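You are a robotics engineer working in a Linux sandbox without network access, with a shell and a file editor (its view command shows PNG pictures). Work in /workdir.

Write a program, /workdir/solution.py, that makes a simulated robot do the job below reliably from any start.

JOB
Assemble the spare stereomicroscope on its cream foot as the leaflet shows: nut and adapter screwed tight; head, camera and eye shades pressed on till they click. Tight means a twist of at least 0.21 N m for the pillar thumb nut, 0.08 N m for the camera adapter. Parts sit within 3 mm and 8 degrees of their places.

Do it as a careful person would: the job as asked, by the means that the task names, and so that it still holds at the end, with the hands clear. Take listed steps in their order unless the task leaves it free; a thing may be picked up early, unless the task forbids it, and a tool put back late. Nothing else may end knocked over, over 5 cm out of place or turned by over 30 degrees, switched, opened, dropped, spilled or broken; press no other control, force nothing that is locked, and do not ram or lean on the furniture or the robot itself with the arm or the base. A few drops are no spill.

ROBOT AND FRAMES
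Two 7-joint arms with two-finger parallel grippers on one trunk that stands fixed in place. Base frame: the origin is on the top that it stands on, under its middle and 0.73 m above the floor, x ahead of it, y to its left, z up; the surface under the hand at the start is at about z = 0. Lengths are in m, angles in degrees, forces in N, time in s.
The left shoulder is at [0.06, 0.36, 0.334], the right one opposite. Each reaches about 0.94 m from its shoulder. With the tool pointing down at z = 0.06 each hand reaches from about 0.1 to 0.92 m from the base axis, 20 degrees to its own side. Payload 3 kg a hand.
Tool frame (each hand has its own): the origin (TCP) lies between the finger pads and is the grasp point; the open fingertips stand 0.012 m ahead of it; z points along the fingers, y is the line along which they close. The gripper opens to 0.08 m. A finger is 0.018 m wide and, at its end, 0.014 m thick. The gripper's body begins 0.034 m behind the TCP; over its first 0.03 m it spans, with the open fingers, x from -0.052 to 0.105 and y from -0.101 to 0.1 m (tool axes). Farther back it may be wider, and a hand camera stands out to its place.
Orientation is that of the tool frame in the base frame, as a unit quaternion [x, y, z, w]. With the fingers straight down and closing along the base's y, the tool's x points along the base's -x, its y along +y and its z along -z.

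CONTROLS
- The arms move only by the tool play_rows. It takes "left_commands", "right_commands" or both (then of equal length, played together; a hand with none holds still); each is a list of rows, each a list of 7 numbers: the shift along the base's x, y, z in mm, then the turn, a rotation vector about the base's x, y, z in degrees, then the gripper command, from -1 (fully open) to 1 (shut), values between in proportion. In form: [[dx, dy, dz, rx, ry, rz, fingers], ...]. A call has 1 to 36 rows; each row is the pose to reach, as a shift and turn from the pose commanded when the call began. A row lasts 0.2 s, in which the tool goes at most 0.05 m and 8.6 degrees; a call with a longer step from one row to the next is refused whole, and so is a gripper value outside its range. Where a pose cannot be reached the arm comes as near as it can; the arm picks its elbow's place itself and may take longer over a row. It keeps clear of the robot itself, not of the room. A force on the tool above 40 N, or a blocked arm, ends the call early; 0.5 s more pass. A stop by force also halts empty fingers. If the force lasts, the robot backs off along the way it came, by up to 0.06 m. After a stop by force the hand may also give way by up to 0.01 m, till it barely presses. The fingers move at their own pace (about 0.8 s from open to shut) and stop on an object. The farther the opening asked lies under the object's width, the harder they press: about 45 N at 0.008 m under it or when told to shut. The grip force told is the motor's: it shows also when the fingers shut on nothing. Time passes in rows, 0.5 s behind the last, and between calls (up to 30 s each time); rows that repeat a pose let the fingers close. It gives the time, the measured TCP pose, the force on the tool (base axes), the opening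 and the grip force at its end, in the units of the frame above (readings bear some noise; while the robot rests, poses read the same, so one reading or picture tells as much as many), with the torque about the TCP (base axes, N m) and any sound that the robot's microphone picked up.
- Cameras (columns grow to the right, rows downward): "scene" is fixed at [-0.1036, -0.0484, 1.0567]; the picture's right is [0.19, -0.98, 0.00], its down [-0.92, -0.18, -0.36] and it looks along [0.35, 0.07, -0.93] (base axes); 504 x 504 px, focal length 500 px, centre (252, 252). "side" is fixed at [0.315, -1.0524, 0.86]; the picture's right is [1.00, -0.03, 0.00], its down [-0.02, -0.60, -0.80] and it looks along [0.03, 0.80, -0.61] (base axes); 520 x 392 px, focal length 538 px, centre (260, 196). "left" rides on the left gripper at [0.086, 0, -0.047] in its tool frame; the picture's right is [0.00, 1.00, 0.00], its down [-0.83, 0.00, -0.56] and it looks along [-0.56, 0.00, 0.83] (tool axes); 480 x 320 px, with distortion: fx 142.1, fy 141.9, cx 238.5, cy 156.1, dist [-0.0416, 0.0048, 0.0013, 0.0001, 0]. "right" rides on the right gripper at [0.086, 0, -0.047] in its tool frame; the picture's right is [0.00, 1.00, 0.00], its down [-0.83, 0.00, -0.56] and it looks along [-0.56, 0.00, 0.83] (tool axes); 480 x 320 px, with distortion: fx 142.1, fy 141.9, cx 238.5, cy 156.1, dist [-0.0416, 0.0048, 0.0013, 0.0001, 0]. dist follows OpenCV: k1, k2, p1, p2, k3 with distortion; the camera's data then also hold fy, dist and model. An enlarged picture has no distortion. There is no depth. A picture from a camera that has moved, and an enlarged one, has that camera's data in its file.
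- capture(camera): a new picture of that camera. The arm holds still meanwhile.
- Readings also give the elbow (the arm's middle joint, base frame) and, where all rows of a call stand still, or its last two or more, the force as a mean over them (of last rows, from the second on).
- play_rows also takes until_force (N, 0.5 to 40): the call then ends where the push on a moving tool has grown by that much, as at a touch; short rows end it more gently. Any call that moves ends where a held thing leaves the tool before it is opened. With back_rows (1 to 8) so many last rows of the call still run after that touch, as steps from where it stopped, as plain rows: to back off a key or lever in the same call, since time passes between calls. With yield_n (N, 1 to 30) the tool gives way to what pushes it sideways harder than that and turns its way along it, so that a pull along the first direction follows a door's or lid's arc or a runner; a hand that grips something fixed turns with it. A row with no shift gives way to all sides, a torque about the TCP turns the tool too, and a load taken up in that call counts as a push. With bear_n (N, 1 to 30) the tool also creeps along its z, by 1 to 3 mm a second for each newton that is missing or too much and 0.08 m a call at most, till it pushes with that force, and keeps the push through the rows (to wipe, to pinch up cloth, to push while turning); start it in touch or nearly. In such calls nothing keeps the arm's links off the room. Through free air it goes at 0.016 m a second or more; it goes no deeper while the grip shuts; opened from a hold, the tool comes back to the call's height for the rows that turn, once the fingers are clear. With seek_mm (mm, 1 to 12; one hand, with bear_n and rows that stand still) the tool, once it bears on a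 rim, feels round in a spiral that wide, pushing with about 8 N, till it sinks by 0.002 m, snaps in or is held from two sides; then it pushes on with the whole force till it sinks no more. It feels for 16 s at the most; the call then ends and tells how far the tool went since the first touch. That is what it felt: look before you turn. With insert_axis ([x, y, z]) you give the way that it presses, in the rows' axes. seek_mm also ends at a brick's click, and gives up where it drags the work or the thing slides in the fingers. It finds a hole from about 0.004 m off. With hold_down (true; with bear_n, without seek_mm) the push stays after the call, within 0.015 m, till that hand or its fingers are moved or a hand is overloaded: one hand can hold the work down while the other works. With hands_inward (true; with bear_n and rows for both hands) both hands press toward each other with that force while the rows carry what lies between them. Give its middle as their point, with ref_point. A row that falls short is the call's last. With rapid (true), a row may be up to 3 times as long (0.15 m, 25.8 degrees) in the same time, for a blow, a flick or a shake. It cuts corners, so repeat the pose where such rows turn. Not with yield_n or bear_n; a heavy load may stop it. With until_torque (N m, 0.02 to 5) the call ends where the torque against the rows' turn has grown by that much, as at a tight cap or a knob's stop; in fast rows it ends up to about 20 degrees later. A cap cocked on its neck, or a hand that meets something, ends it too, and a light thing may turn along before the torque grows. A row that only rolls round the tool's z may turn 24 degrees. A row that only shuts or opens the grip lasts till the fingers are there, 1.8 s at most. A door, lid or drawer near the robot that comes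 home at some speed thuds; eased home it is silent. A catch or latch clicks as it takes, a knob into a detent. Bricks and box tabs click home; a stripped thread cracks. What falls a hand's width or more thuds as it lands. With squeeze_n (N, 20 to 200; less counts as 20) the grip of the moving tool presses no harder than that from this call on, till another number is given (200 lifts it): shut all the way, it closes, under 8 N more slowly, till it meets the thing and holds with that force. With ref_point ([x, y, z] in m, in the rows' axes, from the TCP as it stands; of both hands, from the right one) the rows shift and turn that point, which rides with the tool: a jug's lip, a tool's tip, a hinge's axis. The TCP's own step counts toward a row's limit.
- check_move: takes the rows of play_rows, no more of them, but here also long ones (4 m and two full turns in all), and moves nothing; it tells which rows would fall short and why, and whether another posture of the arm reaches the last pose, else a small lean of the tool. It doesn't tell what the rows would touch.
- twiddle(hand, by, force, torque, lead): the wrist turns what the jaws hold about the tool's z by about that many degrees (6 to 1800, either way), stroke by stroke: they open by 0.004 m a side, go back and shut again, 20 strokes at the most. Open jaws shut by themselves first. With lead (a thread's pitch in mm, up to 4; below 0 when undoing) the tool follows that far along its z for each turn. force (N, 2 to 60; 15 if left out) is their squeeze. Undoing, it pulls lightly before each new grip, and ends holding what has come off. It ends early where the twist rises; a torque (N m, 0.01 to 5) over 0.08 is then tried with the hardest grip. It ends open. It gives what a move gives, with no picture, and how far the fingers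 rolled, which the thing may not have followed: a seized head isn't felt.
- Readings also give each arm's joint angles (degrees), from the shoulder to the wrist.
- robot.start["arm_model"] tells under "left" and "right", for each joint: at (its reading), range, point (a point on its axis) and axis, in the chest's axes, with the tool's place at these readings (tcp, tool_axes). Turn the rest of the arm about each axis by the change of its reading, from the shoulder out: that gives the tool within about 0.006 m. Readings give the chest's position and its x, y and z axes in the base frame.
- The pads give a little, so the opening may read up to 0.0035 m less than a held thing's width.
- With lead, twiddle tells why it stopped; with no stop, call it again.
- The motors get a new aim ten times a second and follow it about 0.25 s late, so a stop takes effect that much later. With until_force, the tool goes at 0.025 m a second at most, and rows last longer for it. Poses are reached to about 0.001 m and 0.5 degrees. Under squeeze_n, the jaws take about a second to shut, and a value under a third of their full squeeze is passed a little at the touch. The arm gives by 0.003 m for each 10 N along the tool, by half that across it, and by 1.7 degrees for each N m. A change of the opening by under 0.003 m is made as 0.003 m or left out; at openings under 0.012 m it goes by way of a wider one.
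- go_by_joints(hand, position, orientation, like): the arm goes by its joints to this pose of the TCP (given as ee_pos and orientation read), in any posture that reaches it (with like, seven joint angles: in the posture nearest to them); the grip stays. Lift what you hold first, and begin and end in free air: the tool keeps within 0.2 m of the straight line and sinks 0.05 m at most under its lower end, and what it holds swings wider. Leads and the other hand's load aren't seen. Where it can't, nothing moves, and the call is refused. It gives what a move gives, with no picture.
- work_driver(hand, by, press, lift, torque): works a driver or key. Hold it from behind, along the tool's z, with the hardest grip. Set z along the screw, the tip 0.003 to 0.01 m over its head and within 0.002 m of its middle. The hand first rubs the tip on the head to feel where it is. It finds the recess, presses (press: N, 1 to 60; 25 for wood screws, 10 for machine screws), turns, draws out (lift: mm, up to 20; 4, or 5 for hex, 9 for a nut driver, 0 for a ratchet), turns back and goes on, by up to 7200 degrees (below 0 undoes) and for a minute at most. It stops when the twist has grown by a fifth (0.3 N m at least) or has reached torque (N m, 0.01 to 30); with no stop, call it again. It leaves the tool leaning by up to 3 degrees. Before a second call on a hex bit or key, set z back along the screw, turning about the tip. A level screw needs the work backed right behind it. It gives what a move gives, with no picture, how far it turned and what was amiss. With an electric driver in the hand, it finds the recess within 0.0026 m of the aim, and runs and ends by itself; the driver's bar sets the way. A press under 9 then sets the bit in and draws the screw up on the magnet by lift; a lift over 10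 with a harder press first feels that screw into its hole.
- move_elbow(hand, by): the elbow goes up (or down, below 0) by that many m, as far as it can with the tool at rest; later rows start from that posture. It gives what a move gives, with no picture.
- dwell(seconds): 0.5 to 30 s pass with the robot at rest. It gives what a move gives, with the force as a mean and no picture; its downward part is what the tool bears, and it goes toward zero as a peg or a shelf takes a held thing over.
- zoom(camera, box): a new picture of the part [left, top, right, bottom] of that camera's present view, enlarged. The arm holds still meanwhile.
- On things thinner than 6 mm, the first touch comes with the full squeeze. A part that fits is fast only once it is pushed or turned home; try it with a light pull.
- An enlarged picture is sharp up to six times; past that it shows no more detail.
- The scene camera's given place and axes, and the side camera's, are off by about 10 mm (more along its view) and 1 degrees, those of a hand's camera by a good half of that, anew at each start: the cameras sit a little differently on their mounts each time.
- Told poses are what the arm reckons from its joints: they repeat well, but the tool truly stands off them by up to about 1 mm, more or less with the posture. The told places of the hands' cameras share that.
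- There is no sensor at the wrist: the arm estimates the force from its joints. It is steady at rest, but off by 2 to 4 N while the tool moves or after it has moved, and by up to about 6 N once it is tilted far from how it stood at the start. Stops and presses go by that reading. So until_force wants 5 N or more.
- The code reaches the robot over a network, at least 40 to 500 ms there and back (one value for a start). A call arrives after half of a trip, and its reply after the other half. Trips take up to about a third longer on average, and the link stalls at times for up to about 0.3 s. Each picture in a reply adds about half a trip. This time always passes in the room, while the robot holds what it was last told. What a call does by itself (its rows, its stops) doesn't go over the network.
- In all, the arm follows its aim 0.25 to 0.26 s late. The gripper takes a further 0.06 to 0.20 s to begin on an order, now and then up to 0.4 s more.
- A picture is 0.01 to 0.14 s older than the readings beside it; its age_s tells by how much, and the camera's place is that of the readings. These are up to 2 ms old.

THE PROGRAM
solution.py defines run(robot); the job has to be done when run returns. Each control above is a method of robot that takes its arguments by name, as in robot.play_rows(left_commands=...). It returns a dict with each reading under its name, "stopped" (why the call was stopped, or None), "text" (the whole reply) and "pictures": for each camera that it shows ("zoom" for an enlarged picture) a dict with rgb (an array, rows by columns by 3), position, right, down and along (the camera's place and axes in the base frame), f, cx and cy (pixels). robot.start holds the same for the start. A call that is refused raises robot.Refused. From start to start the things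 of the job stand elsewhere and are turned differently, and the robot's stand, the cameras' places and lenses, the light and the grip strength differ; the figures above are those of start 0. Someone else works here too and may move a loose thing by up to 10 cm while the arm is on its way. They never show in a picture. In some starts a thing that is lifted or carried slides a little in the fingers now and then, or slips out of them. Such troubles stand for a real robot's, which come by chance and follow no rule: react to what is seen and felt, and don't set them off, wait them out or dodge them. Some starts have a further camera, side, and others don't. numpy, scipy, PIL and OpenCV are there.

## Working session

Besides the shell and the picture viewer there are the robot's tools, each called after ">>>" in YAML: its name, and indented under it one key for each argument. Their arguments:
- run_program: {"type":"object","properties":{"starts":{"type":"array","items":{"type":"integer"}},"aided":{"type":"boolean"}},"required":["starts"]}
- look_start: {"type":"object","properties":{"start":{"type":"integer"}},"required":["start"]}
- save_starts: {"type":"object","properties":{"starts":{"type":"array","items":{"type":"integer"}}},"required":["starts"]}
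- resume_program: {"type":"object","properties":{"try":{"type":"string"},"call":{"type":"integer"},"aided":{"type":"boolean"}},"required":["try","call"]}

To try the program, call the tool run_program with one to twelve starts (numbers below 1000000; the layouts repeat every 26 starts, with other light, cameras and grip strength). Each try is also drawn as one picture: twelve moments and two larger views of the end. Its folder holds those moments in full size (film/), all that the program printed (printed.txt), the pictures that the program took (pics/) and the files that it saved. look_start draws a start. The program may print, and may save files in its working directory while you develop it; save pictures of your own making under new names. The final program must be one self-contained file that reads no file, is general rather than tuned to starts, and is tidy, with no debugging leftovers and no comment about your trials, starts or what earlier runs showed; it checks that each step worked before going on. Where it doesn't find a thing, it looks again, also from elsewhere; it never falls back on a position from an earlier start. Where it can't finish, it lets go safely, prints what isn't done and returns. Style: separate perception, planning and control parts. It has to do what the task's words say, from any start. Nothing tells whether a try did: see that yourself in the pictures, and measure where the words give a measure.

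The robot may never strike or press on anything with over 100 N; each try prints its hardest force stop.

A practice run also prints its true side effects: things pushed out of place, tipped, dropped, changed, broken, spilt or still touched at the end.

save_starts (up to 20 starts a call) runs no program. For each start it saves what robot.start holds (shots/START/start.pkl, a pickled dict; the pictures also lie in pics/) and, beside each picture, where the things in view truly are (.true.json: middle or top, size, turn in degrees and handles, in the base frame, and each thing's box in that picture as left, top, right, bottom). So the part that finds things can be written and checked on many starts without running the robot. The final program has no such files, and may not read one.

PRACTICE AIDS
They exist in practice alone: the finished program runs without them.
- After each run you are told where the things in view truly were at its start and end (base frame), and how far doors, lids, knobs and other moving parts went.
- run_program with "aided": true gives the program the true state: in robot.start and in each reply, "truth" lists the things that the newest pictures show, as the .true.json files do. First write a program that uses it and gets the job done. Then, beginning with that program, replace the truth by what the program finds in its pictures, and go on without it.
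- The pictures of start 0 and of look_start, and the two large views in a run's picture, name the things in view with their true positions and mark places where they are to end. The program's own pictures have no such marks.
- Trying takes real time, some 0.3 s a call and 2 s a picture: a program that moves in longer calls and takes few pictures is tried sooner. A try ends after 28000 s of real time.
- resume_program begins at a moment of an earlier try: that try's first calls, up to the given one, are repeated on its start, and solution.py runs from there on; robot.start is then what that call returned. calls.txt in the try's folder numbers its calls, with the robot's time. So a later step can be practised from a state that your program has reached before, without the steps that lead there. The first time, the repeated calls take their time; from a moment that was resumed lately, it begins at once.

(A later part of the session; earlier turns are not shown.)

View /workdir/m.png

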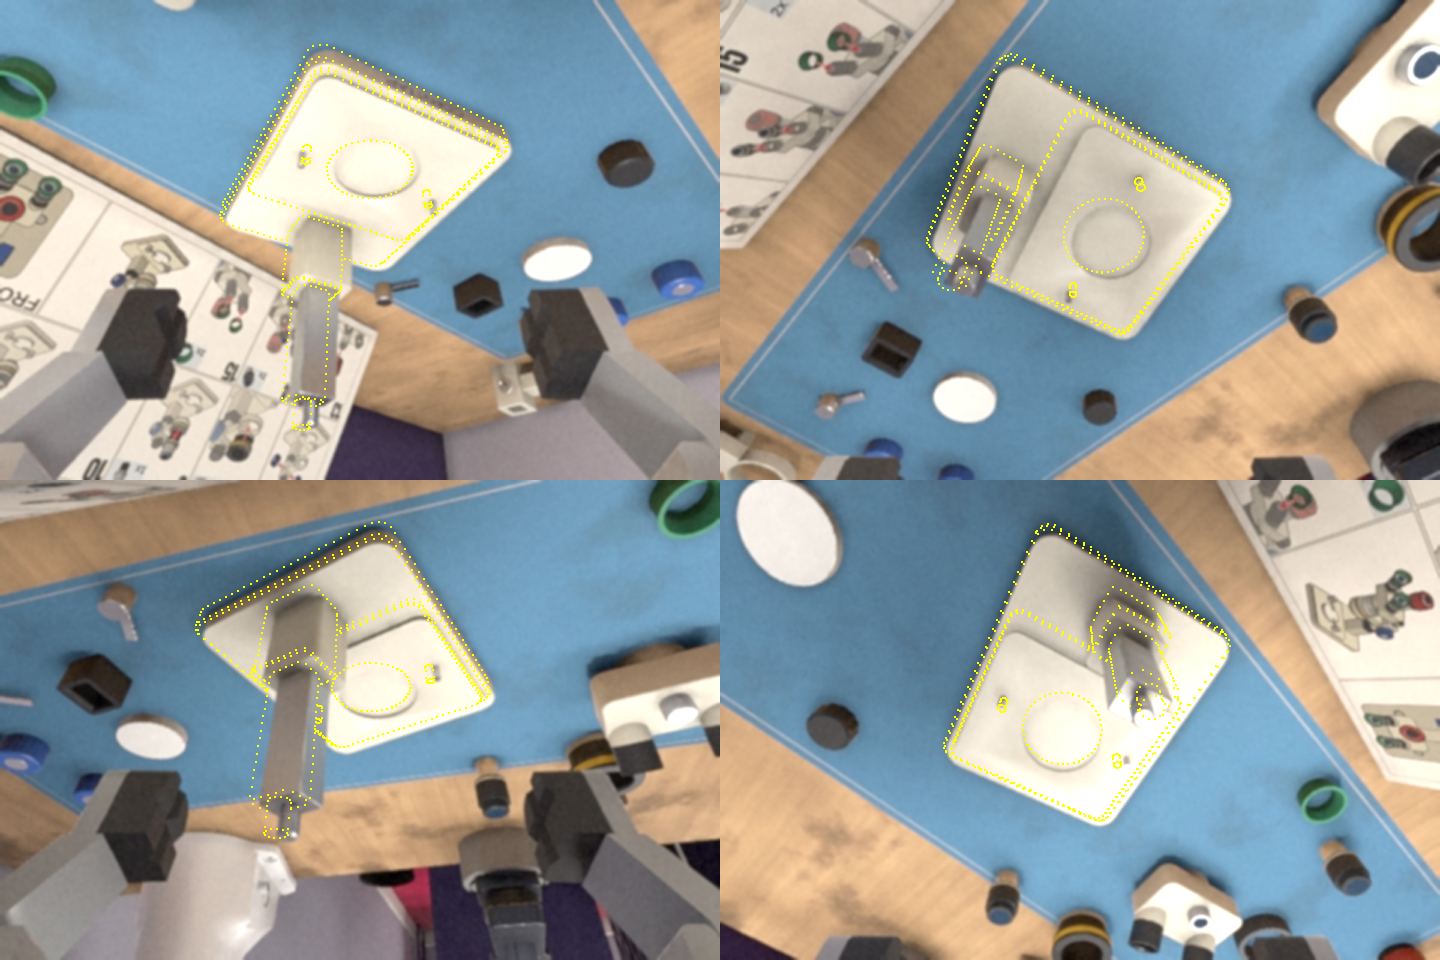

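```bash
cd /workdir && ls -la . src dev && wc -l src/* dev/*.py && cat mk.sh
```

```text
.:
total 1436
drwxr-xr-x  8 agent agent    4096 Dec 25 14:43 .
drwxr-xr-x 22 root  root     4096 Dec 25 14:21 ..
drwxr-xr-x  2 agent agent    4096 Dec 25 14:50 dev
-rw-r--r--  1 agent agent 1399230 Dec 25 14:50 m.png
-rwxr-xr-x  1 agent agent      76 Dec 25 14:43 mk.sh
drwxr-xr-x  2 agent agent    4096 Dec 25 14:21 pics
drwxr-xr-x 11 agent agent    4096 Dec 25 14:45 runs
drwxr-xr-x 15 agent agent    4096 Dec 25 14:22 shots
-rw-r--r--  1 agent agent   27557 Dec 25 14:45 solution.py
drwxr-xr-x  2 agent agent    4096 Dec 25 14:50 src
drwxr-xr-x  3 agent agent    4096 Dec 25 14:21 start0
-rw-r--r--  1 agent agent     486 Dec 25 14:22 tools_m.py

dev:
total 68
drwxr-xr-x 2 agent agent 4096 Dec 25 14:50 .
drwxr-xr-x 8 agent agent 4096 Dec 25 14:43 ..
-rw-r--r-- 1 agent agent 2517 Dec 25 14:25 base0.py
-rw-r--r-- 1 agent agent 4343 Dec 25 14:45 base1.py
-rw-r--r-- 1 agent agent  457 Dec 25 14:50 cor0.pkl
-rw-r--r-- 1 agent agent 1193 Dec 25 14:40 exp.py
-rw-r--r-- 1 agent agent 1375 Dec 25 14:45 exp_collect.py
-rw-r--r-- 1 agent agent  388 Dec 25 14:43 lib.py
-rw-r--r-- 1 agent agent 2104 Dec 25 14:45 mock.py
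-rw-r--r-- 1 agent agent  864 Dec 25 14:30 rect.py
-rw-r--r-- 1 agent agent 1817 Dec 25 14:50 shapes0.py
-rw-r--r-- 1 agent agent 1165 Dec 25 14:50 t.py
-rw-r--r-- 1 agent agent  681 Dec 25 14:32 t_kin.py
-rw-r--r-- 1 agent agent 1048 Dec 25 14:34 t_mount.py
-rw-r--r-- 1 agent agent 1062 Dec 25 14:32 t_room.py
-rw-r--r-- 1 agent agent 1535 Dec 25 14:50 vis.py

src:
total 56
drwxr-xr-x 2 agent agent  4096 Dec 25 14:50 .
drwxr-xr-x 8 agent agent  4096 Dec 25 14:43 ..
-rw-r--r-- 1 agent agent  2125 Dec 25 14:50 a_geometry.py
-rw-r--r-- 1 agent agent  6223 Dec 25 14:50 b_solids.py
-rw-r--r-- 1 agent agent  9481 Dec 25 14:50 c_vision.py
-rw-r--r-- 1 agent agent  4870 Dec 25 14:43 d_kinematics.py
-rw-r--r-- 1 agent agent 11076 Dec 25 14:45 e_planning.py
-rw-r--r-- 1 agent agent  3780 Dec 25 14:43 f_control.py
   80 src/a_geometry.py
  118 src/b_solids.py
  177 src/c_vision.py
   90 src/d_kinematics.py
  219 src/e_planning.py
   98 src/f_control.py
   47 dev/base0.py
   71 dev/base1.py
   21 dev/exp.py
   17 dev/exp_collect.py
    5 dev/lib.py
   30 dev/mock.py
   16 dev/rect.py
   19 dev/shapes0.py
   19 dev/t.py
   10 dev/t_kin.py
   15 dev/t_mount.py
   15 dev/t_room.py
   17 dev/vis.py
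 1084 total
#!/bin/bash
cd /workdir; cat src/[a-f]_*.py dev/base1.py "$@" > solution.py
```

```bash
cd /workdir && cat src/a_geometry.py src/b_solids.py src/c_vision.py
```

```text
import copy
import itertools
from dataclasses import dataclass, field

import cv2
import numpy as np
from scipy.optimize import least_squares
from scipy.spatial.transform import Rotation

MM = 1e-3
HANDS = ("left", "right")


class Trouble(Exception):
    """A step did not go as planned; the message says what was seen or felt."""


# ======================================================================================
# Geometry: a pose is a 4 x 4 matrix, lengths are in m, angles in degrees
# ======================================================================================

def shift(x=0.0, y=0.0, z=0.0):
    pose = np.eye(4)
    pose[:3, 3] = x, y, z
    return pose


def turn(x=0.0, y=0.0, z=0.0):
    """The pose that only rotates, by the rotation vector (x, y, z)."""
    pose = np.eye(4)
    pose[:3, :3] = cv2.Rodrigues(np.radians([x, y, z], dtype=float))[0]
    return pose


def inverse(pose):
    result = np.eye(4)
    result[:3, :3] = pose[:3, :3].T
    result[:3, 3] = -pose[:3, :3].T @ pose[:3, 3]
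    return result


def transform(pose, points):
    return np.asarray(points, float) @ pose[:3, :3].T + pose[:3, 3]


def unit(vectors):
    return vectors / np.maximum(np.linalg.norm(vectors, axis=-1, keepdims=True), 1e-12)


def rotation_between(start, end):
    """The rotation vector, in base axes, that takes one pose's axes to the other's."""
    return np.degrees(cv2.Rodrigues(end[:3, :3] @ start[:3, :3].T)[0].ravel())


def blend(start, end, share):
    """The pose that lies this share of the straight way from start to end."""
    pose = turn(*share * rotation_between(start, end)) @ start
    pose[:3, 3] = start[:3, 3] + share * (end[:3, 3] - start[:3, 3])
    return pose


def gap(a, b):
    return float(np.linalg.norm(a[:3, 3] - b[:3, 3]))


def angle_between(a, b):
    return float(np.degrees(np.arccos(np.clip(unit(a) @ unit(b), -1, 1))))


def heading(pose):
    return float(np.degrees(np.arctan2(pose[1, 0], pose[0, 0])))


def wrap(degrees, period=360.0):
    return (degrees + period / 2) % period - period / 2


UP = np.array([0.0, 0.0, 1.0])
FINGERS_DOWN = turn(y=180)

# ======================================================================================
# The kit: solids that describe the parts, for the cameras and for the planner
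# ======================================================================================

QUADRANTS = np.array([(1, 1), (-1, 1), (-1, -1), (1, -1)])


class Solid:
    """A closed profile of (radius, height) corners, swept round z or round a rectangle of half sides `core`.

    Sizes are given in mm; `at` is the solid's pose within its part, and `paint` names its colour.
    """
    CELL = 0.2 * MM

    def __init__(self, paint, *profile, core=(0, 0), at=np.eye(4)):
        self.paint, self.at = paint, at
        self.profile, self.core = np.array(profile) * MM, np.array(core) * MM
        self.radius, self.top = self.profile.max(axis=0)
        self.bottom = self.profile[:, 1].min()
        corners = (self.profile - (0, self.bottom)) / self.CELL + 2
        corners[self.profile[:, 0] == 0, 0] = -2
        section = np.zeros((int(corners[:, 1].max()) + 3, int(corners[:, 0].max()) + 3), np.uint8)
        cv2.fillPoly(section, [np.round(corners).astype(np.int32)], 1)
        self.section = cv2.erode(section, np.ones((3, 3), np.uint8)) > 0

    def rim(self, radius, spacing):
        """Anchors on the core and outward directions of points spaced round the solid."""
        count = int(np.clip(np.pi / 2 * radius / spacing + 0.5, 0 if self.core.any() else 3, 24))
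        anchors, angles = [], []
        for index, quadrant in enumerate(QUADRANTS):
            start, end = quadrant * self.core, QUADRANTS[(index + 1) % 4] * self.core
            steps = int(np.clip(np.abs(end - start).max() / spacing + 0.5, 0, 24))
            anchors += [start] * count + [start + (end - start) * (k + 0.5) / steps for k in range(steps)]
            angles += [index + (k + 0.5) / count for k in range(count)] + [index + 1] * steps
        angles = np.array(angles) * np.pi / 2
        return np.reshape(anchors, (-1, 2)), np.stack([np.cos(angles), np.sin(angles)], axis=1)

    def ring(self, radius, height, spacing):
        anchors, outward = self.rim(radius, spacing)
        zeros = np.zeros((len(anchors), 1))
        return (np.hstack([anchors + radius * outward, zeros + height]),
                np.hstack([-outward[:, 1:], outward[:, :1], zeros]))

    def segments(self):
        return zip(self.profile, np.roll(self.profile, -1, axis=0))

    def edges(self, eye, spacing):
        """Points on the creases and on the contours seen from `eye`, with their tangents (part frame)."""
        found = [self.ring(radius, height, spacing) for radius, height in self.profile if radius > 0]
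        eye = transform(inverse(self.at), eye)
        for (r0, z0), (r1, z1) in self.segments():
            count = int(min(abs(z1 - z0) / spacing, 20))
            if count < 1 or min(r0, r1) == 0:
                continue
            share = (np.arange(count)[:, None] + 0.5) / count
            for quadrant in QUADRANTS:
                toward = eye[:2] - quadrant * self.core
                cosine = (r0 + (eye[2] - z0) * (r1 - r0) / (z1 - z0)) / np.linalg.norm(toward)
                for side in (-1, 1) if abs(cosine) < 1 else ():
                    angle = np.arctan2(toward[1], toward[0]) + side * np.arccos(cosine)
                    outward = np.array([np.cos(angle), np.sin(angle)])
                    if (outward * quadrant > 0).all():
                        a, b = (np.append(quadrant * self.core + r * outward, z) for r, z in ((r0, z0), (r1, z1)))
                        found.append((a + share * (b - a), np.tile(unit(b - a), (count, 1))))
        points, tangents = (np.concatenate(group) for group in zip(*found))
        return transform(self.at, points), tangents @ self.at[:3, :3].T

    def skin(self, spacing):
        """Points spread over the solid's faces (part frame)."""
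        points = []
        for start, end in self.segments():
            count = int(np.linalg.norm(end - start) / spacing + 0.6) if max(start[0], end[0]) > 0 else 0
            points += [self.ring(*start + (end - start) * (k + 0.5) / count, spacing)[0] for k in range(count)]
        return transform(self.at, np.concatenate(points or [np.zeros((0, 3))]))

    def hides(self, points, eye):
        """Which points the solid hides from the eye (part frame)."""
        local = inverse(self.at)
        points, eye = transform(local, points), transform(local, eye)
        rays = eye - points
        rays = np.where(np.abs(rays) < 1e-9, 1e-9, rays)
        wide = self.core + self.radius
        bounds = (np.array([[*-wide, self.bottom], [*wide, self.top]])[:, None] - points) / rays
        enter, leave = np.maximum(bounds.min(axis=0).max(axis=1), 0), np.minimum(bounds.max(axis=0).min(axis=1), 1)
        crossing = np.flatnonzero(leave > enter)
        shares = enter[crossing, None] + (leave - enter)[crossing, None] * np.linspace(0.02, 0.98, 25)
        probes = points[crossing, None] + shares[..., None] * rays[crossing, None]
        outside = np.maximum(np.abs(probes[..., :2]) - self.core, 0)
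        rows = ((probes[..., 2] - self.bottom) / self.CELL + 2.5).astype(int)
        columns = (np.hypot(outside[..., 0], outside[..., 1]) / self.CELL + 2.5).astype(int)
        hidden = np.zeros(len(points), bool)
        hidden[crossing] = self.section[rows.clip(0, len(self.section) - 1),
                                        columns.clip(0, self.section.shape[1] - 1)].any(axis=1)
        return hidden

    def moved(self, pose):
        twin = copy.copy(self)
        twin.at = pose @ self.at
        return twin


def rod(paint, radius, bottom, top, bevel=0.0, **placing):
    """A full solid with straight sides and, if wanted, a bevel round its top."""
    shoulder = [(radius, top - bevel)] if bevel else []
    return Solid(paint, (0, bottom), (radius, bottom), *shoulder, (radius - bevel, top), (0, top), **placing)


def tube(paint, inner, outer, bottom, top, **placing):
    return Solid(paint, (inner, bottom), (outer, bottom), (outer, top), (inner, top), **placing)


def mm(x=0.0, y=0.0, z=0.0):
    return shift(x * MM, y * MM, z * MM)


def placed(solids, pose):
    return [solid.moved(pose) for solid in solids]

# ======================================================================================
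# Perception: fitting solids to the edges in a picture
# ======================================================================================

def camera_pose(picture):
    pose = shift(*picture["position"])
    pose[:3, :3] = Rotation.from_matrix(np.array([picture["right"], picture["down"], picture["along"]]).T).as_matrix()
    return pose


def lookup(image, pixels):
    """Interpolates an image at an array of (column, row) places; 0 outside it."""
    grid = np.asarray(pixels, np.float32).reshape(len(pixels), -1, 2) - 0.5
    return cv2.remap(image, grid, None, cv2.INTER_LINEAR).reshape(np.shape(pixels)[:-1] + image.shape[2:])


class View:
    """An undistorted picture with the camera's pose. `cover` lists solids, in the base frame, that hide things."""
    DIRECTIONS = 8

    def __init__(self, picture, pose, cover=()):
        self.pose, self.cover = pose, list(cover)
        self.focal, self.centre = picture["f"], np.array([picture["cx"], picture["cy"]])
        self.rgb = cv2.GaussianBlur(picture["rgb"].astype(np.float32), (0, 0), 0.8)
        self.size = np.array(self.rgb.shape[1::-1])
        self.slopes = [cv2.Sobel(self.rgb, -1, *order, scale=1 / 8) for order in ((1, 0), (0, 1))]
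        grain = np.median(np.sqrt((self.slopes[0] ** 2 + self.slopes[1] ** 2).sum(axis=2)))
        self.faint = 1.5 * grain + 1.0
        self.edge_maps = {}

    @property
    def eye(self):
        return self.pose[:3, 3]

    def project(self, points):
        local = transform(inverse(self.pose), points)
        return self.centre + self.focal * local[..., :2] / np.maximum(local[..., 2:], 1e-3)

    def shows(self, pixels, margin=3):
        return ((pixels > margin) & (pixels < self.size - margin)).all(axis=-1)

    def on_level(self, pixels, height=0.0):
        """Where the rays through these pixels meet a level plane."""
        flat = (np.asarray(pixels, float) - self.centre) / self.focal
        rays = np.concatenate([flat, np.ones_like(flat[..., :1])], axis=-1) @ self.pose[:3, :3].T
        return self.eye + rays * (height - self.eye[2]) / np.minimum(rays[..., 2:], -1e-3)

    def pixel_size(self, point):
        return transform(inverse(self.pose), point)[2] / self.focal

    def clarity(self, slope):
        """From 0 for no edge to 1 for a plain one."""
        return slope ** 2 / (slope ** 2 + self.faint ** 2)

    def edge_map(self, spread):
        """For each direction, how plain an edge that runs across it is within `spread` pixels of each pixel."""
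        if spread not in self.edge_maps:
            across, down = self.slopes
            xx, xy, yy = ((a * b).sum(axis=2) for a, b in ((across, across), (across, down), (down, down)))
            xx, xy, yy = (cv2.GaussianBlur(term, (0, 0), 0.8) for term in (xx, xy, yy))
            slope = np.sqrt(np.hypot(xx - yy, 2 * xy))
            plain = self.clarity(slope / 2) * (slope >= 0.6 * cv2.dilate(slope, np.ones((5, 5), np.uint8)))
            doubled = np.arctan2(2 * xy, xx - yy)
            disc = cv2.getStructuringElement(cv2.MORPH_ELLIPSE, (2 * spread + 1,) * 2)
            maps = [plain * np.maximum(np.cos(doubled - 2 * np.pi * k / self.DIRECTIONS), 0) ** 3
                    for k in range(self.DIRECTIONS)]
            self.edge_maps[spread] = np.array([cv2.GaussianBlur(cv2.dilate(m, disc), (0, 0), spread / 2 + 0.5)
                                               for m in maps])
        return self.edge_maps[spread]

    def unhidden(self, solids, pose, points):
        """Which of a part's points (part frame) are in the picture and not hidden."""
        seen = self.shows(self.project(transform(pose, points)))
        eye = transform(inverse(pose), self.eye)
        for solid in list(solids) + placed(self.cover, inverse(pose)):
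            seen[seen] = ~solid.hides(points[seen], eye)
        return seen

    def outline(self, solids, pose, spacing=7):
        """The visible edge points of a part (part frame), with their pixels and the edges' normals there."""
        eye = transform(inverse(pose), self.eye)
        step = spacing * self.pixel_size(transform(pose @ solids[0].at, (0, 0, solids[0].top)))
        points, tangents = (np.concatenate(group) for group in zip(*(s.edges(eye, abs(step)) for s in solids)))
        seen = self.unhidden(solids, pose, points)
        points, tangents = points[seen], tangents[seen]
        pixels = self.project(transform(pose, points))
        along = unit(self.project(transform(pose, points + 0.1 * MM * tangents)) - pixels)
        return points, pixels, along[:, ::-1] * (1, -1)

    def nearest_edges(self, pixels, normals, reach):
        """How far along each normal the likeliest edge lies, and how plain it is."""
        offsets = np.arange(-reach - 1, reach + 1.1, 0.5)
        tangents = normals[:, ::-1] * (1, -1)
        probes = (pixels[:, None, None] + offsets[:, None, None] * normals[:, None, None]
                  + np.array([-2, 0, 2])[:, None] * tangents[:, None, None])
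        across, down = (lookup(slope, probes).mean(axis=2) for slope in self.slopes)
        slope, sideways = (np.linalg.norm(across * v[:, None, :1] + down * v[:, None, 1:], axis=2)
                           for v in (normals, tangents))
        before, middle, after = slope[:, :-2], slope[:, 1:-1], slope[:, 2:]
        plain = self.clarity(np.maximum(middle - 1.5 * sideways[:, 1:-1], 0)) * ((middle > before) & (middle >= after))
        pick = np.arange(len(pixels)), (plain * middle ** 0.3 * np.exp(-(offsets[1:-1] / reach) ** 2)).argmax(axis=1)
        bend = np.minimum(before[pick] - 2 * middle[pick] + after[pick], -1e-6)
        return offsets[1:-1][pick[1]] + np.clip(0.25 * (before[pick] - after[pick]) / bend, -0.5, 0.5), plain[pick]


@dataclass
class Fit:
    pose: np.ndarray
    support: float = 0.0                # the share of the visible edges that the pictures bear out
    information: np.ndarray = None      # inverse covariance of a shift (m) and turn (radians) in the part frame


def nudged(pose, twist):
    return pose @ shift(*twist[:3]) @ turn(*np.degrees(twist[3:]))


def twist_between(start, end):
    change = inverse(start) @ end
    return np.append(change[:3, 3], np.radians(rotation_between(np.eye(4), change)))


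def search(view, solids, poses, reach, axes=((1, 0, 0), (0, 1, 0))):
    """The pose that best lines up with the edges, among these poses shifted by up to `reach` along two axes."""
    best = Fit(poses[0], -1.0)
    for pose in poses:
        points, pixels, normals = view.outline(solids, pose, spacing=10)
        if len(points) < 8:
            continue
        every = len(points) // 160 + 1
        points, pixels, normals = transform(pose, points[::every]), pixels[::every], normals[::every]
        pixel = view.pixel_size(points.mean(axis=0))
        spread = int(np.clip(reach / pixel / 30, 1, 4))
        count = int(min(reach / pixel / spread / 1.5, 30)) + 1
        steps = np.linspace(-reach, reach, 2 * count + 1)
        shifts = np.stack(np.meshgrid(steps, steps), axis=-1).reshape(-1, 2)
        flow = np.array([view.project(points + MM * np.array(axis)) - pixels for axis in axes]) / MM
        places = (pixels + (shifts @ flow.reshape(2, -1)).reshape(len(shifts), -1, 2)).astype(int)
        places = np.clip(places, 0, view.size - 1)
        bins = np.round(np.arctan2(normals[:, 1], normals[:, 0]) / np.pi * View.DIRECTIONS).astype(int)
        scores = view.edge_map(spread)[bins % View.DIRECTIONS, places[..., 1], places[..., 0]].mean(axis=1)
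        if scores.max() > best.support:
            best = Fit(shift(*shifts[scores.argmax()] @ np.array(axes)) @ pose, float(scores.max()))
    return best


def refine(views, solids, pose, doubt, prior=None, reaches=(5, 4, 3, 2, 1.5, 1.5)):
    """Pulls a part's edges onto those in the views.

    `doubt` tells how far the pose may differ from `prior`: along the part's axes in mm, about them in degrees.
    """
    prior = pose if prior is None else prior
    stiffness = np.diag(1 / np.append(np.multiply(doubt[:3], MM), np.radians(doubt[3:])) ** 2)
    fit = Fit(pose, 0.0, stiffness)
    for reach in reaches:
        rows, misses, plain = [], [], []
        for view in views:
            points, pixels, normals = view.outline(solids, fit.pose)
            if len(points) < 8:
                continue
            offsets, clarity = view.nearest_edges(pixels, normals, reach)
            flow = np.array([view.project(transform(fit.pose, points + 0.1 * MM * axis)) - pixels for axis in np.eye(3)])
            lever = np.einsum("anp,np->na", flow, normals) / (0.1 * MM)
            rows.append(np.hstack([lever, np.cross(points, lever)]))
            misses.append(offsets)
            plain.append(clarity)
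        if not rows:
            return Fit(fit.pose, 0.0, stiffness)
        rows, misses, plain = np.concatenate(rows), np.concatenate(misses), np.concatenate(plain)
        step, pull = np.zeros(6), stiffness @ twist_between(fit.pose, prior)
        for _ in range(4):
            weights = 0.5 * plain / (1 + ((misses - rows @ step) / (0.35 * reach)) ** 2) ** 2
            information = (rows.T * weights) @ rows
            step = np.linalg.solve(information + stiffness, (rows.T * weights) @ misses + pull)
        support = float(np.mean(plain * (np.abs(misses - rows @ step) < 1.0)))
        fit = Fit(nudged(fit.pose, step), support, information)
    return fit
```

```bash
cd /workdir && cat src/d_kinematics.py src/e_planning.py src/f_control.py
```

```text
# ======================================================================================
# Planning: the arms' kinematics
# ======================================================================================

UPPER_ARM, FOREARM, ELBOW_OFFSET, WRIST_OFFSET, WRIST_TO_TCP = 0.316, 0.384, 0.0825, 0.088, 0.207
LINKS = ((0, 0, 0), (0, 0, -90), (0, UPPER_ARM, 90), (ELBOW_OFFSET, 0, 90),
         (-ELBOW_OFFSET, FOREARM, -90), (0, 0, 90), (WRIST_OFFSET, 0, 90))
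LINK_POSES = np.array([turn(x=twist) @ shift(reach, 0, rise) for reach, rise, twist in LINKS])


def spins(radians):
    """Poses that turn about z, one for each of the angles."""
    poses = np.zeros(np.shape(radians) + (4, 4))
    poses[..., 0, 0] = poses[..., 1, 1] = np.cos(radians)
    poses[..., 1, 0] = np.sin(radians)
    poses[..., 0, 1] = -poses[..., 1, 0]
    poses[..., 2, 2] = poses[..., 3, 3] = 1
    return poses


class Kinematics:
    """Forward and inverse kinematics of one arm. A posture holds the seven joint readings."""

    def __init__(self, hand, start):
        model = start["arm_model"][hand]
        self.side = side = 1 if hand == "right" else -1
        self.signs = np.array([side, 1, side, -1, side, -1, side])
        self.zeros = np.array([0, 0, 0, 0, 0, 180, 0])
        self.low, self.high = np.array(model["range"]).T
        self.shoulder = shift(*np.add(start["chest position"], model["point"][0]))
        self.mount = shift(z=WRIST_TO_TCP) @ turn(z=180)

    def frames(self, postures):
        """The poses of the seven links and of the tool, for any array of postures."""
        joints = spins(np.radians(self.signs * postures + self.zeros))
        frames = [self.shoulder]
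        for index, link in enumerate(LINK_POSES):
            frames.append(frames[-1] @ link @ joints[..., index, :, :])
        return np.stack(frames[1:] + [frames[-1] @ self.mount], axis=-3)

    def tool(self, postures):
        return self.frames(postures)[..., -1, :, :]

    def slack(self, postures):
        """How many degrees the joint nearest to its end has left."""
        return np.minimum(postures - self.low, self.high - postures).min(axis=-1)

    def postures(self, tool, step=4.0):
        """Postures that reach a tool pose, sampled along the last joint's range."""
        last = np.radians(self.signs[6] * np.arange(self.low[6], self.high[6], step))
        wrist = tool @ inverse(self.mount) @ spins(-last) @ inverse(LINK_POSES[6])
        span = wrist[:, :3, 3] - self.shoulder[:3, 3]
        a, upper, fore = ELBOW_OFFSET, UPPER_ARM, FOREARM
        along, across = 2 * (upper * fore - a * a), -2 * a * (upper + fore)
        cosine = ((span ** 2).sum(1) - 2 * a * a - upper ** 2 - fore ** 2) / np.hypot(along, across)
        elbow = np.arctan2(across, along) - np.arccos(np.clip(cosine, -1, 1))
        side = a * np.cos(elbow) + upper * np.sin(elbow) - a
        ahead = upper * np.cos(elbow) - a * np.sin(elbow) + fore
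        x, y, z = np.einsum("nij,ni->jn", wrist[:, :3, :3], span)
        valid = (np.abs(cosine) < 1) & (np.abs(z) < np.abs(side))
        first_roll = np.arcsin(np.clip(z / side, -1, 1))
        found = []
        for roll in (first_roll, np.pi - first_roll):
            bend = np.arctan2(ahead, side * np.cos(roll)) - np.arctan2(y, x)
            lower = LINK_POSES[3] @ spins(elbow) @ LINK_POSES[4] @ spins(roll) @ LINK_POSES[5] @ spins(bend)
            r = wrist[:, :3, :3] @ lower[:, :3, :3].transpose(0, 2, 1)
            for flip in (1, -1):
                found.append(np.stack([
                    np.arctan2(flip * r[:, 1, 2], flip * r[:, 0, 2]),
                    flip * np.arccos(np.clip(r[:, 2, 2], -1, 1)),
                    np.arctan2(flip * r[:, 2, 1], -flip * r[:, 2, 0]),
                    elbow, roll, bend, last], axis=1)[valid])
        middle = (self.low + self.high) / 2
        postures = middle + wrap((np.degrees(np.concatenate(found)) - self.zeros) * self.signs - middle)
        return postures[self.slack(postures) > 0]

    def track(self, postures, tool):
        """Where the least joint motion takes each posture when the tool goes to a nearby pose."""
        for attempt in range(4):
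            frames = self.frames(postures)
            now, axes, points = frames[:, -1], frames[:, :7, :3, 2], frames[:, :7, :3, 3]
            miss = np.hstack([tool[:3, 3] - now[:, :3, 3],
                              np.cross(now[:, :3, :3], tool[None, :3, :3], axis=1).sum(2) / 2])
            if attempt == 3:
                return postures, np.abs(miss).max(axis=1) < 0.002
            jacobian = np.concatenate([np.cross(axes, now[:, None, :3, 3] - points), axes], axis=2)
            square = jacobian.transpose(0, 2, 1) @ jacobian + 1e-4 * np.eye(6)
            step = (jacobian @ np.linalg.solve(square, miss[..., None]))[..., 0]
            postures = postures + self.signs * np.degrees(step)

# ======================================================================================
# Planning: clearances, postures and routes
# ======================================================================================

@dataclass
class Block:
    """An obstacle: a rectangle of half sides `core`, grown by `radius`, +-`half` high in its pose."""
    pose: np.ndarray
    core: tuple
    radius: float
    half: float


def post(x, y, radius, bottom, top):
    return Block(shift(x, y, (bottom + top) / 2), (0, 0), radius, (top - bottom) / 2)


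def box(low, high, frame=np.eye(4)):
    half = np.subtract(high, low) / 2
    return Block(frame @ shift(*np.add(low, half)), half[:2], 0.0, half[2])


class Obstacles:
    FAR = 0.06

    def __init__(self, blocks):
        self.inverses = np.array([inverse(b.pose) for b in blocks])
        self.centres = np.array([b.pose[:3, 3] for b in blocks])
        self.sizes = np.array([[*b.core, b.radius, b.half] for b in blocks])
        self.bounds = np.hypot(np.hypot(*self.sizes.T[:2]) + self.sizes[:, 2], self.sizes[:, 3])

    def clearance(self, centres, radii):
        """The least gap, up to FAR, between the blocks and each set of balls (last axes: ball, xyz)."""
        points = centres.reshape(-1, 3)
        radii = np.broadcast_to(radii, centres.shape[:-1]).ravel()
        squares = (points ** 2).sum(1)[:, None] - 2 * points @ self.centres.T + (self.centres ** 2).sum(1)
        ball, block = np.nonzero(squares < (self.bounds + radii.max() + self.FAR) ** 2)
        local = np.abs(np.einsum("nij,nj->ni", self.inverses[block, :3, :3], points[ball])
                       + self.inverses[block, :3, 3])
        sizes = self.sizes[block]
        outside = local[:, :2] - sizes[:, :2]
        across = np.hypot(*np.maximum(outside, 0).T) + np.minimum(outside.max(1), 0) - sizes[:, 2]
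        along = local[:, 2] - sizes[:, 3]
        gaps = (np.hypot(np.maximum(across, 0), np.maximum(along, 0))
                + np.minimum(np.maximum(across, along), 0) - radii[ball])
        least = np.full(len(points), self.FAR)
        np.minimum.at(least, ball, gaps)
        return least.reshape(centres.shape[:-1]).min(axis=-1)


# Balls that cover the right arm's links (the left arm is its mirror image): link, centre in its frame, radius.
LINK_BALLS = np.array([
    (0, 0, 0, -0.14, 0.06), (0, 0, 0, -0.07, 0.065), (0, 0, 0.075, 0, 0.062), (0, 0, -0.075, 0, 0.062),
    (1, 0, -0.07, 0, 0.068), (1, 0, -0.13, 0, 0.06), (1, 0, -0.19, 0, 0.058),
    (2, 0, 0, -0.07, 0.06), (2, 0.04, 0, -0.03, 0.065), (3, 0, 0, 0.058, 0.062), (3, 0, 0, -0.058, 0.062),
    (3, -0.05, 0.035, 0, 0.064), (3, -0.0825, 0.08, 0, 0.06), (3, -0.0825, 0.14, 0, 0.06),
    (4, 0, 0.015, -0.19, 0.06), (4, 0, 0.06, -0.14, 0.045), (4, 0, 0.08, -0.08, 0.045), (4, 0, 0.075, 0, 0.06),
    (5, 0, 0, 0, 0.06), (5, 0.045, 0, 0, 0.058), (5, 0.088, 0.045, 0, 0.052), (5, 0.088, -0.02, 0, 0.052),
    (6, 0, 0, 0.075, 0.055)])
LINK_OF_BALL, LINK_RADII = LINK_BALLS[:, 0].astype(int), LINK_BALLS[:, 4]

# Balls that cover the gripper's body and its camera: centre in the tool frame, radius.
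HAND_BALLS = np.array(
    [(x, y, -0.052, 0.018) for x in (-0.008, 0.008) for y in np.linspace(-0.086, 0.086, 13)]
    + [(0, y, -0.09, 0.036) for y in np.linspace(-0.07, 0.07, 5)]
    + [(-0.038, y, z, 0.018) for y in (-0.015, 0.015) for z in (-0.055, -0.08)]
    + [(0.089, 0, -0.057, 0.023), (0.058, 0, -0.08, 0.016), (0, 0, -0.125, 0.046)])


def hand_balls(opening):
    """The balls of the gripper with its fingers at this opening."""
    finger = np.array([(x, y, z, 0.004) for x in (-0.0055, 0.0055) for y in (0.004, 0.0105) for z in (0.008, -0.003)]
                      + [(0, 0.016, -0.014, 0.009), (0, 0.023, -0.026, 0.01)])
    finger[:, 1] += opening / 2
    return np.vstack([HAND_BALLS, finger, finger * (1, -1, 1, 1)])


def link_centres(frames, side):
    local = LINK_BALLS[:, 1:4].copy()
    local[LINK_OF_BALL == 4, 1] *= side
    links = np.take(frames, LINK_OF_BALL, axis=-3)
    return np.einsum("...bij,bj->...bi", links[..., :3, :3], local) + links[..., :3, 3]


def carried(tools, balls):
    """The centres of balls that ride with the tool, for any array of tool poses."""
    return balls[:, :3] @ np.swapaxes(tools[..., :3, :3], -1, -2) + tools[..., None, :3, 3]


def robot_stand():
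    """The camera pole with its foot and bracket, and the two arms' plinths."""
    blocks = [post(0, 0, 0.05, 0, 0.1), box((-0.12, -0.026, 0.08), (0.09, 0.026, 0.125)),
              Block(shift(0, 0, 0.1) @ turn(y=-10) @ shift(z=0.45), (0, 0), 0.03, 0.45)]
    for y in (-0.36, 0.36):
        blocks += [Block(shift(0.02, y, 0.07), (0.04, 0), 0.075, 0.07), box((-0.1, y - 0.1, 0), (0.08, y + 0.1, 0.03))]
    return blocks


def fine_path(poses, step=0.025, swing=10.0):
    path = [poses[0]]
    for start, end in zip(poses, poses[1:]):
        count = int(max(gap(start, end) / step, np.linalg.norm(rotation_between(start, end)) / swing)) + 1
        path += [blend(start, end, (index + 1) / count) for index in range(count)]
    return path


def thinned(poses, step=0.035, swing=7.0):
    """Keeps of a dense path, without its first pose, as few poses as the length of a row allows."""
    kept = [poses[0]]
    for pose, following in zip(poses[1:], poses[2:]):
        if gap(kept[-1], following) > step or np.linalg.norm(rotation_between(kept[-1], following)) > swing:
            kept.append(pose)
    return kept[1:] + [poses[-1]]


def shortfall(value, comfortable):
    """0 where a margin is comfortable, rising to 1 where none is left."""
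    return np.clip(1 - value / comfortable, 0, 1) ** 2


PARKED = np.array([0.0, -45.0, 0.0, 120.0, 0.0, 105.0, 0.0])
RAISED = np.array([0.0, -15.0, 0.0, 120.0, 0.0, 75.0, 0.0])


def raised(posture, share):
    """A posture that keeps the arm's and the hand's headings but is partly lifted into free air."""
    high = RAISED.copy()
    high[0], high[6] = posture[0] + posture[2], posture[6]
    return posture + share * (high - posture)


class Planner:
    """Plans for one arm among obstacles that stand still. It foresees the postures that rows lead to."""

    def __init__(self, kinematics, blocks):
        self.kinematics = kinematics
        self.obstacles = Obstacles(blocks)

    def arm_clearance(self, postures):
        """The least gap of the links to the room, and of the wrist and hand to the arm itself."""
        frames = self.kinematics.frames(postures)
        centres = link_centres(frames, self.kinematics.side)
        moving, outer, inner = LINK_OF_BALL > 1, LINK_OF_BALL > 4, LINK_OF_BALL < 2
        room = self.obstacles.clearance(centres[:, moving], LINK_RADII[moving])
        table = (centres[:, moving, 2] - LINK_RADII[moving]).min(axis=1)
        far = np.concatenate([centres[:, outer], carried(frames[:, -1], HAND_BALLS)], axis=1)
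        apart = np.linalg.norm(far[:, :, None] - centres[:, None, inner], axis=-1)
        itself = apart - np.append(LINK_RADII[outer], HAND_BALLS[:, 3])[:, None] - LINK_RADII[inner]
        return np.minimum(np.minimum(room, table), itself.min(axis=(1, 2)))

    def hand_clearance(self, tools, balls):
        """The least gap of the gripper to the obstacles; below 0 too where it would meet the table."""
        centres = carried(np.asarray(tools), balls)
        table = (centres[..., 2] - balls[:, 3]).min(axis=-1)
        return np.where(table < 0, table, self.obstacles.clearance(centres, balls[:, 3]))

    def foresee(self, posture, path):
        """The postures along a path of tool poses, or None where the joints cannot follow it."""
        postures = []
        for pose in path:
            moved, reached = self.kinematics.track(posture[None], pose)
            if not reached[0] or np.abs(moved[0] - posture).max() > 25 or self.kinematics.slack(moved[0]) < 1:
                return None
            posture = moved[0]
            postures.append(posture)
        return np.array(postures)

    def strain(self, postures):
        """How awkward a run of postures is: near a joint's end, an obstacle or full stretch. Infinite if unsafe."""
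        slack, room = self.kinematics.slack(postures).min(), self.arm_clearance(postures).min()
        if slack < 2.5 or room < 0.005:
            return np.inf
        return 4 * shortfall(slack, 16) + 5 * shortfall(room, 0.05) + 3 * shortfall(postures[:, 3].min() - 25, 40)

    def natural_postures(self, tool):
        """The postures with the elbow at its highest that reach a pose, one for each winding of the wrist."""
        postures = self.kinematics.postures(tool, 2.0)
        postures = postures[(np.abs(postures[:, 4]) < 100) & (np.abs(postures[:, 2]) < 70)]
        heights = self.kinematics.frames(postures)[:, 3, 2, 3] - 5e-5 * np.abs(postures[:, 2])
        chosen = []
        for posture in postures[np.argsort(-heights)]:
            if all(abs(posture[6] - other[6]) > 200 for other in chosen):
                chosen.append(posture)
        return [posture for posture in chosen if abs(posture[4]) < 85 and abs(posture[2]) < 50]

    def sweep(self, postures):
        """The tool's path when the joints go straight from each posture to the next."""
        legs = []
        for start, end in zip(postures, postures[1:]):
            count = int(np.abs(end - start).max() / 2) + 2
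            legs.append(np.linspace(start, end, count)[1:])
        return thinned([self.kinematics.tool(postures[0]), *self.kinematics.tool(np.concatenate(legs))])

    def route(self, start, goal, balls):
        """A path of tool poses through free air from one posture to the pose of another, or None."""
        ends = self.kinematics.tool(np.array([start, goal]))
        end_gaps = np.minimum(self.hand_clearance(ends, balls), (carried(ends, balls)[..., 2] - balls[:, 3]).min(-1))
        end_room = self.arm_clearance(np.array([start, goal]))
        random = np.random.default_rng(0)
        shares = [(0, 0), (0.3, 0.3), (0, 0.5), (0.5, 0), (0.6, 0.6), (1, 1)]
        for index, (first, last) in enumerate(shares + [random.random(2) for _ in range(24)]):
            vias = np.array([raised(start, first), raised(goal, last)])
            if index >= len(shares):
                vias += random.normal(0, 1, (2, 7)) * (12, 10, 0, 12, 5, 10, 20)
            path = self.sweep([start, *vias, goal])
            tools = np.array(path)
            away = np.abs(carried(tools, balls[::8])[:, None] - carried(ends, balls[::8])).max(axis=(2, 3))
            low = (carried(tools, balls)[..., 2] - balls[:, 3]).min(axis=-1)
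            wanted = np.minimum((end_gaps - 0.002 + 0.12 * away).min(axis=1), 0.025)
            if (np.minimum(self.hand_clearance(tools, balls), low) < wanted).any():
                continue
            postures = self.foresee(start, path)
            if postures is None or np.abs(postures[:, 4]).max() > 100:
                continue
            wanted = np.minimum((end_room - 0.01 + 0.1 * away).min(axis=1), 0.025)
            if (self.arm_clearance(postures) > wanted).all():
                return path
        return None

# ======================================================================================
# Control: one arm with its gripper
# ======================================================================================

FULLY_OPEN = 0.08


class Link:
    """Passes calls to the robot and keeps its newest readings."""

    def __init__(self, robot):
        self.robot = robot
        self.reading = robot.start

    def call(self, name, **arguments):
        try:
            reply = getattr(self.robot, name)(**arguments)
        except self.robot.Refused as refusal:
            raise Trouble(f"{name} was refused: {refusal}") from refusal
        if "left_ee_pos" in reply:
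            self.reading = reply
        return reply


class Arm:
    """Moves one arm by rows and keeps track of the pose that it was last told."""

    def __init__(self, link, hand):
        self.link, self.hand = link, hand
        self.kinematics = Kinematics(hand, link.robot.start)
        self.aim = self.pose
        self.asked_opening = FULLY_OPEN

    def read(self, name):
        return np.array(self.link.reading[f"{self.hand}_{name}"], float)

    @property
    def pose(self):
        pose = shift(*self.read("ee_pos"))
        pose[:3, :3] = Rotation.from_quat(self.read("orientation")).as_matrix()
        return pose

    @property
    def posture(self):
        return self.read("joint angles")

    @property
    def opening(self):
        return float(self.read("width"))

    @property
    def force(self):
        return self.read("wrist_force")

    def play(self, path, **options):
        """Plays up to 36 poses as rows. Returns the reply, with "halt": why it ended early, or None."""
        fingers = 1 - 2 * self.asked_opening / FULLY_OPEN
        rows = [[*(pose - self.aim)[:3, 3] / MM, *rotation_between(self.aim, pose), fingers] for pose in path]
        reply = self.link.call("play_rows", **{f"{self.hand}_commands": np.round(rows, 4).tolist()}, **options)
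        reply["halt"] = reply["stopped"] or next((key for key in reply if "out of reach" in key), None)
        self.aim = self.pose if reply["halt"] or "bear_n" in options or "yield_n" in options else path[-1]
        return reply

    def follow(self, path, **options):
        """Goes along a path of any length; raises Trouble if it is held up."""
        path = fine_path([self.aim, *path], 0.048, 8.4)[1:]
        for chunk in np.array_split(np.array(path), (len(path) + 35) // 36):
            halt = self.play(list(chunk), **options)["halt"]
            if halt:
                raise Trouble(f"the {self.hand} arm was held up: {halt}")

    def move(self, pose, step=0.03, **options):
        self.follow(fine_path([self.aim, pose], step, 7.0)[1:], **options)

    def feel(self, pose, force, step=0.003, **options):
        """Goes slowly toward a pose till the push has grown by `force`. Tells whether it touched."""
        path = fine_path([self.aim, pose], max(step, gap(self.aim, pose) / 35))[1:]
        return bool(self.play(path, until_force=force, **options)["halt"])

    def settle(self, pose, within=0.25 * MM):
        """Goes to a pose and then takes out what friction leaves of the way."""
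        self.move(pose)
        for _ in range(3):
            rest = rotation_between(self.pose, pose)
            if gap(self.pose, pose) < within and np.linalg.norm(rest) < 0.25:
                break
            aim = turn(*0.8 * rest) @ self.aim
            aim[:3, 3] = self.aim[:3, 3] + 0.8 * (pose - self.pose)[:3, 3]
            self.move(aim)

    def open(self, opening=FULLY_OPEN):
        self.asked_opening = min(opening, FULLY_OPEN)
        self.play([self.aim])

    def close(self, squeeze):
        self.asked_opening = 0.0
        self.play([self.aim] * 3, squeeze_n=squeeze)
```

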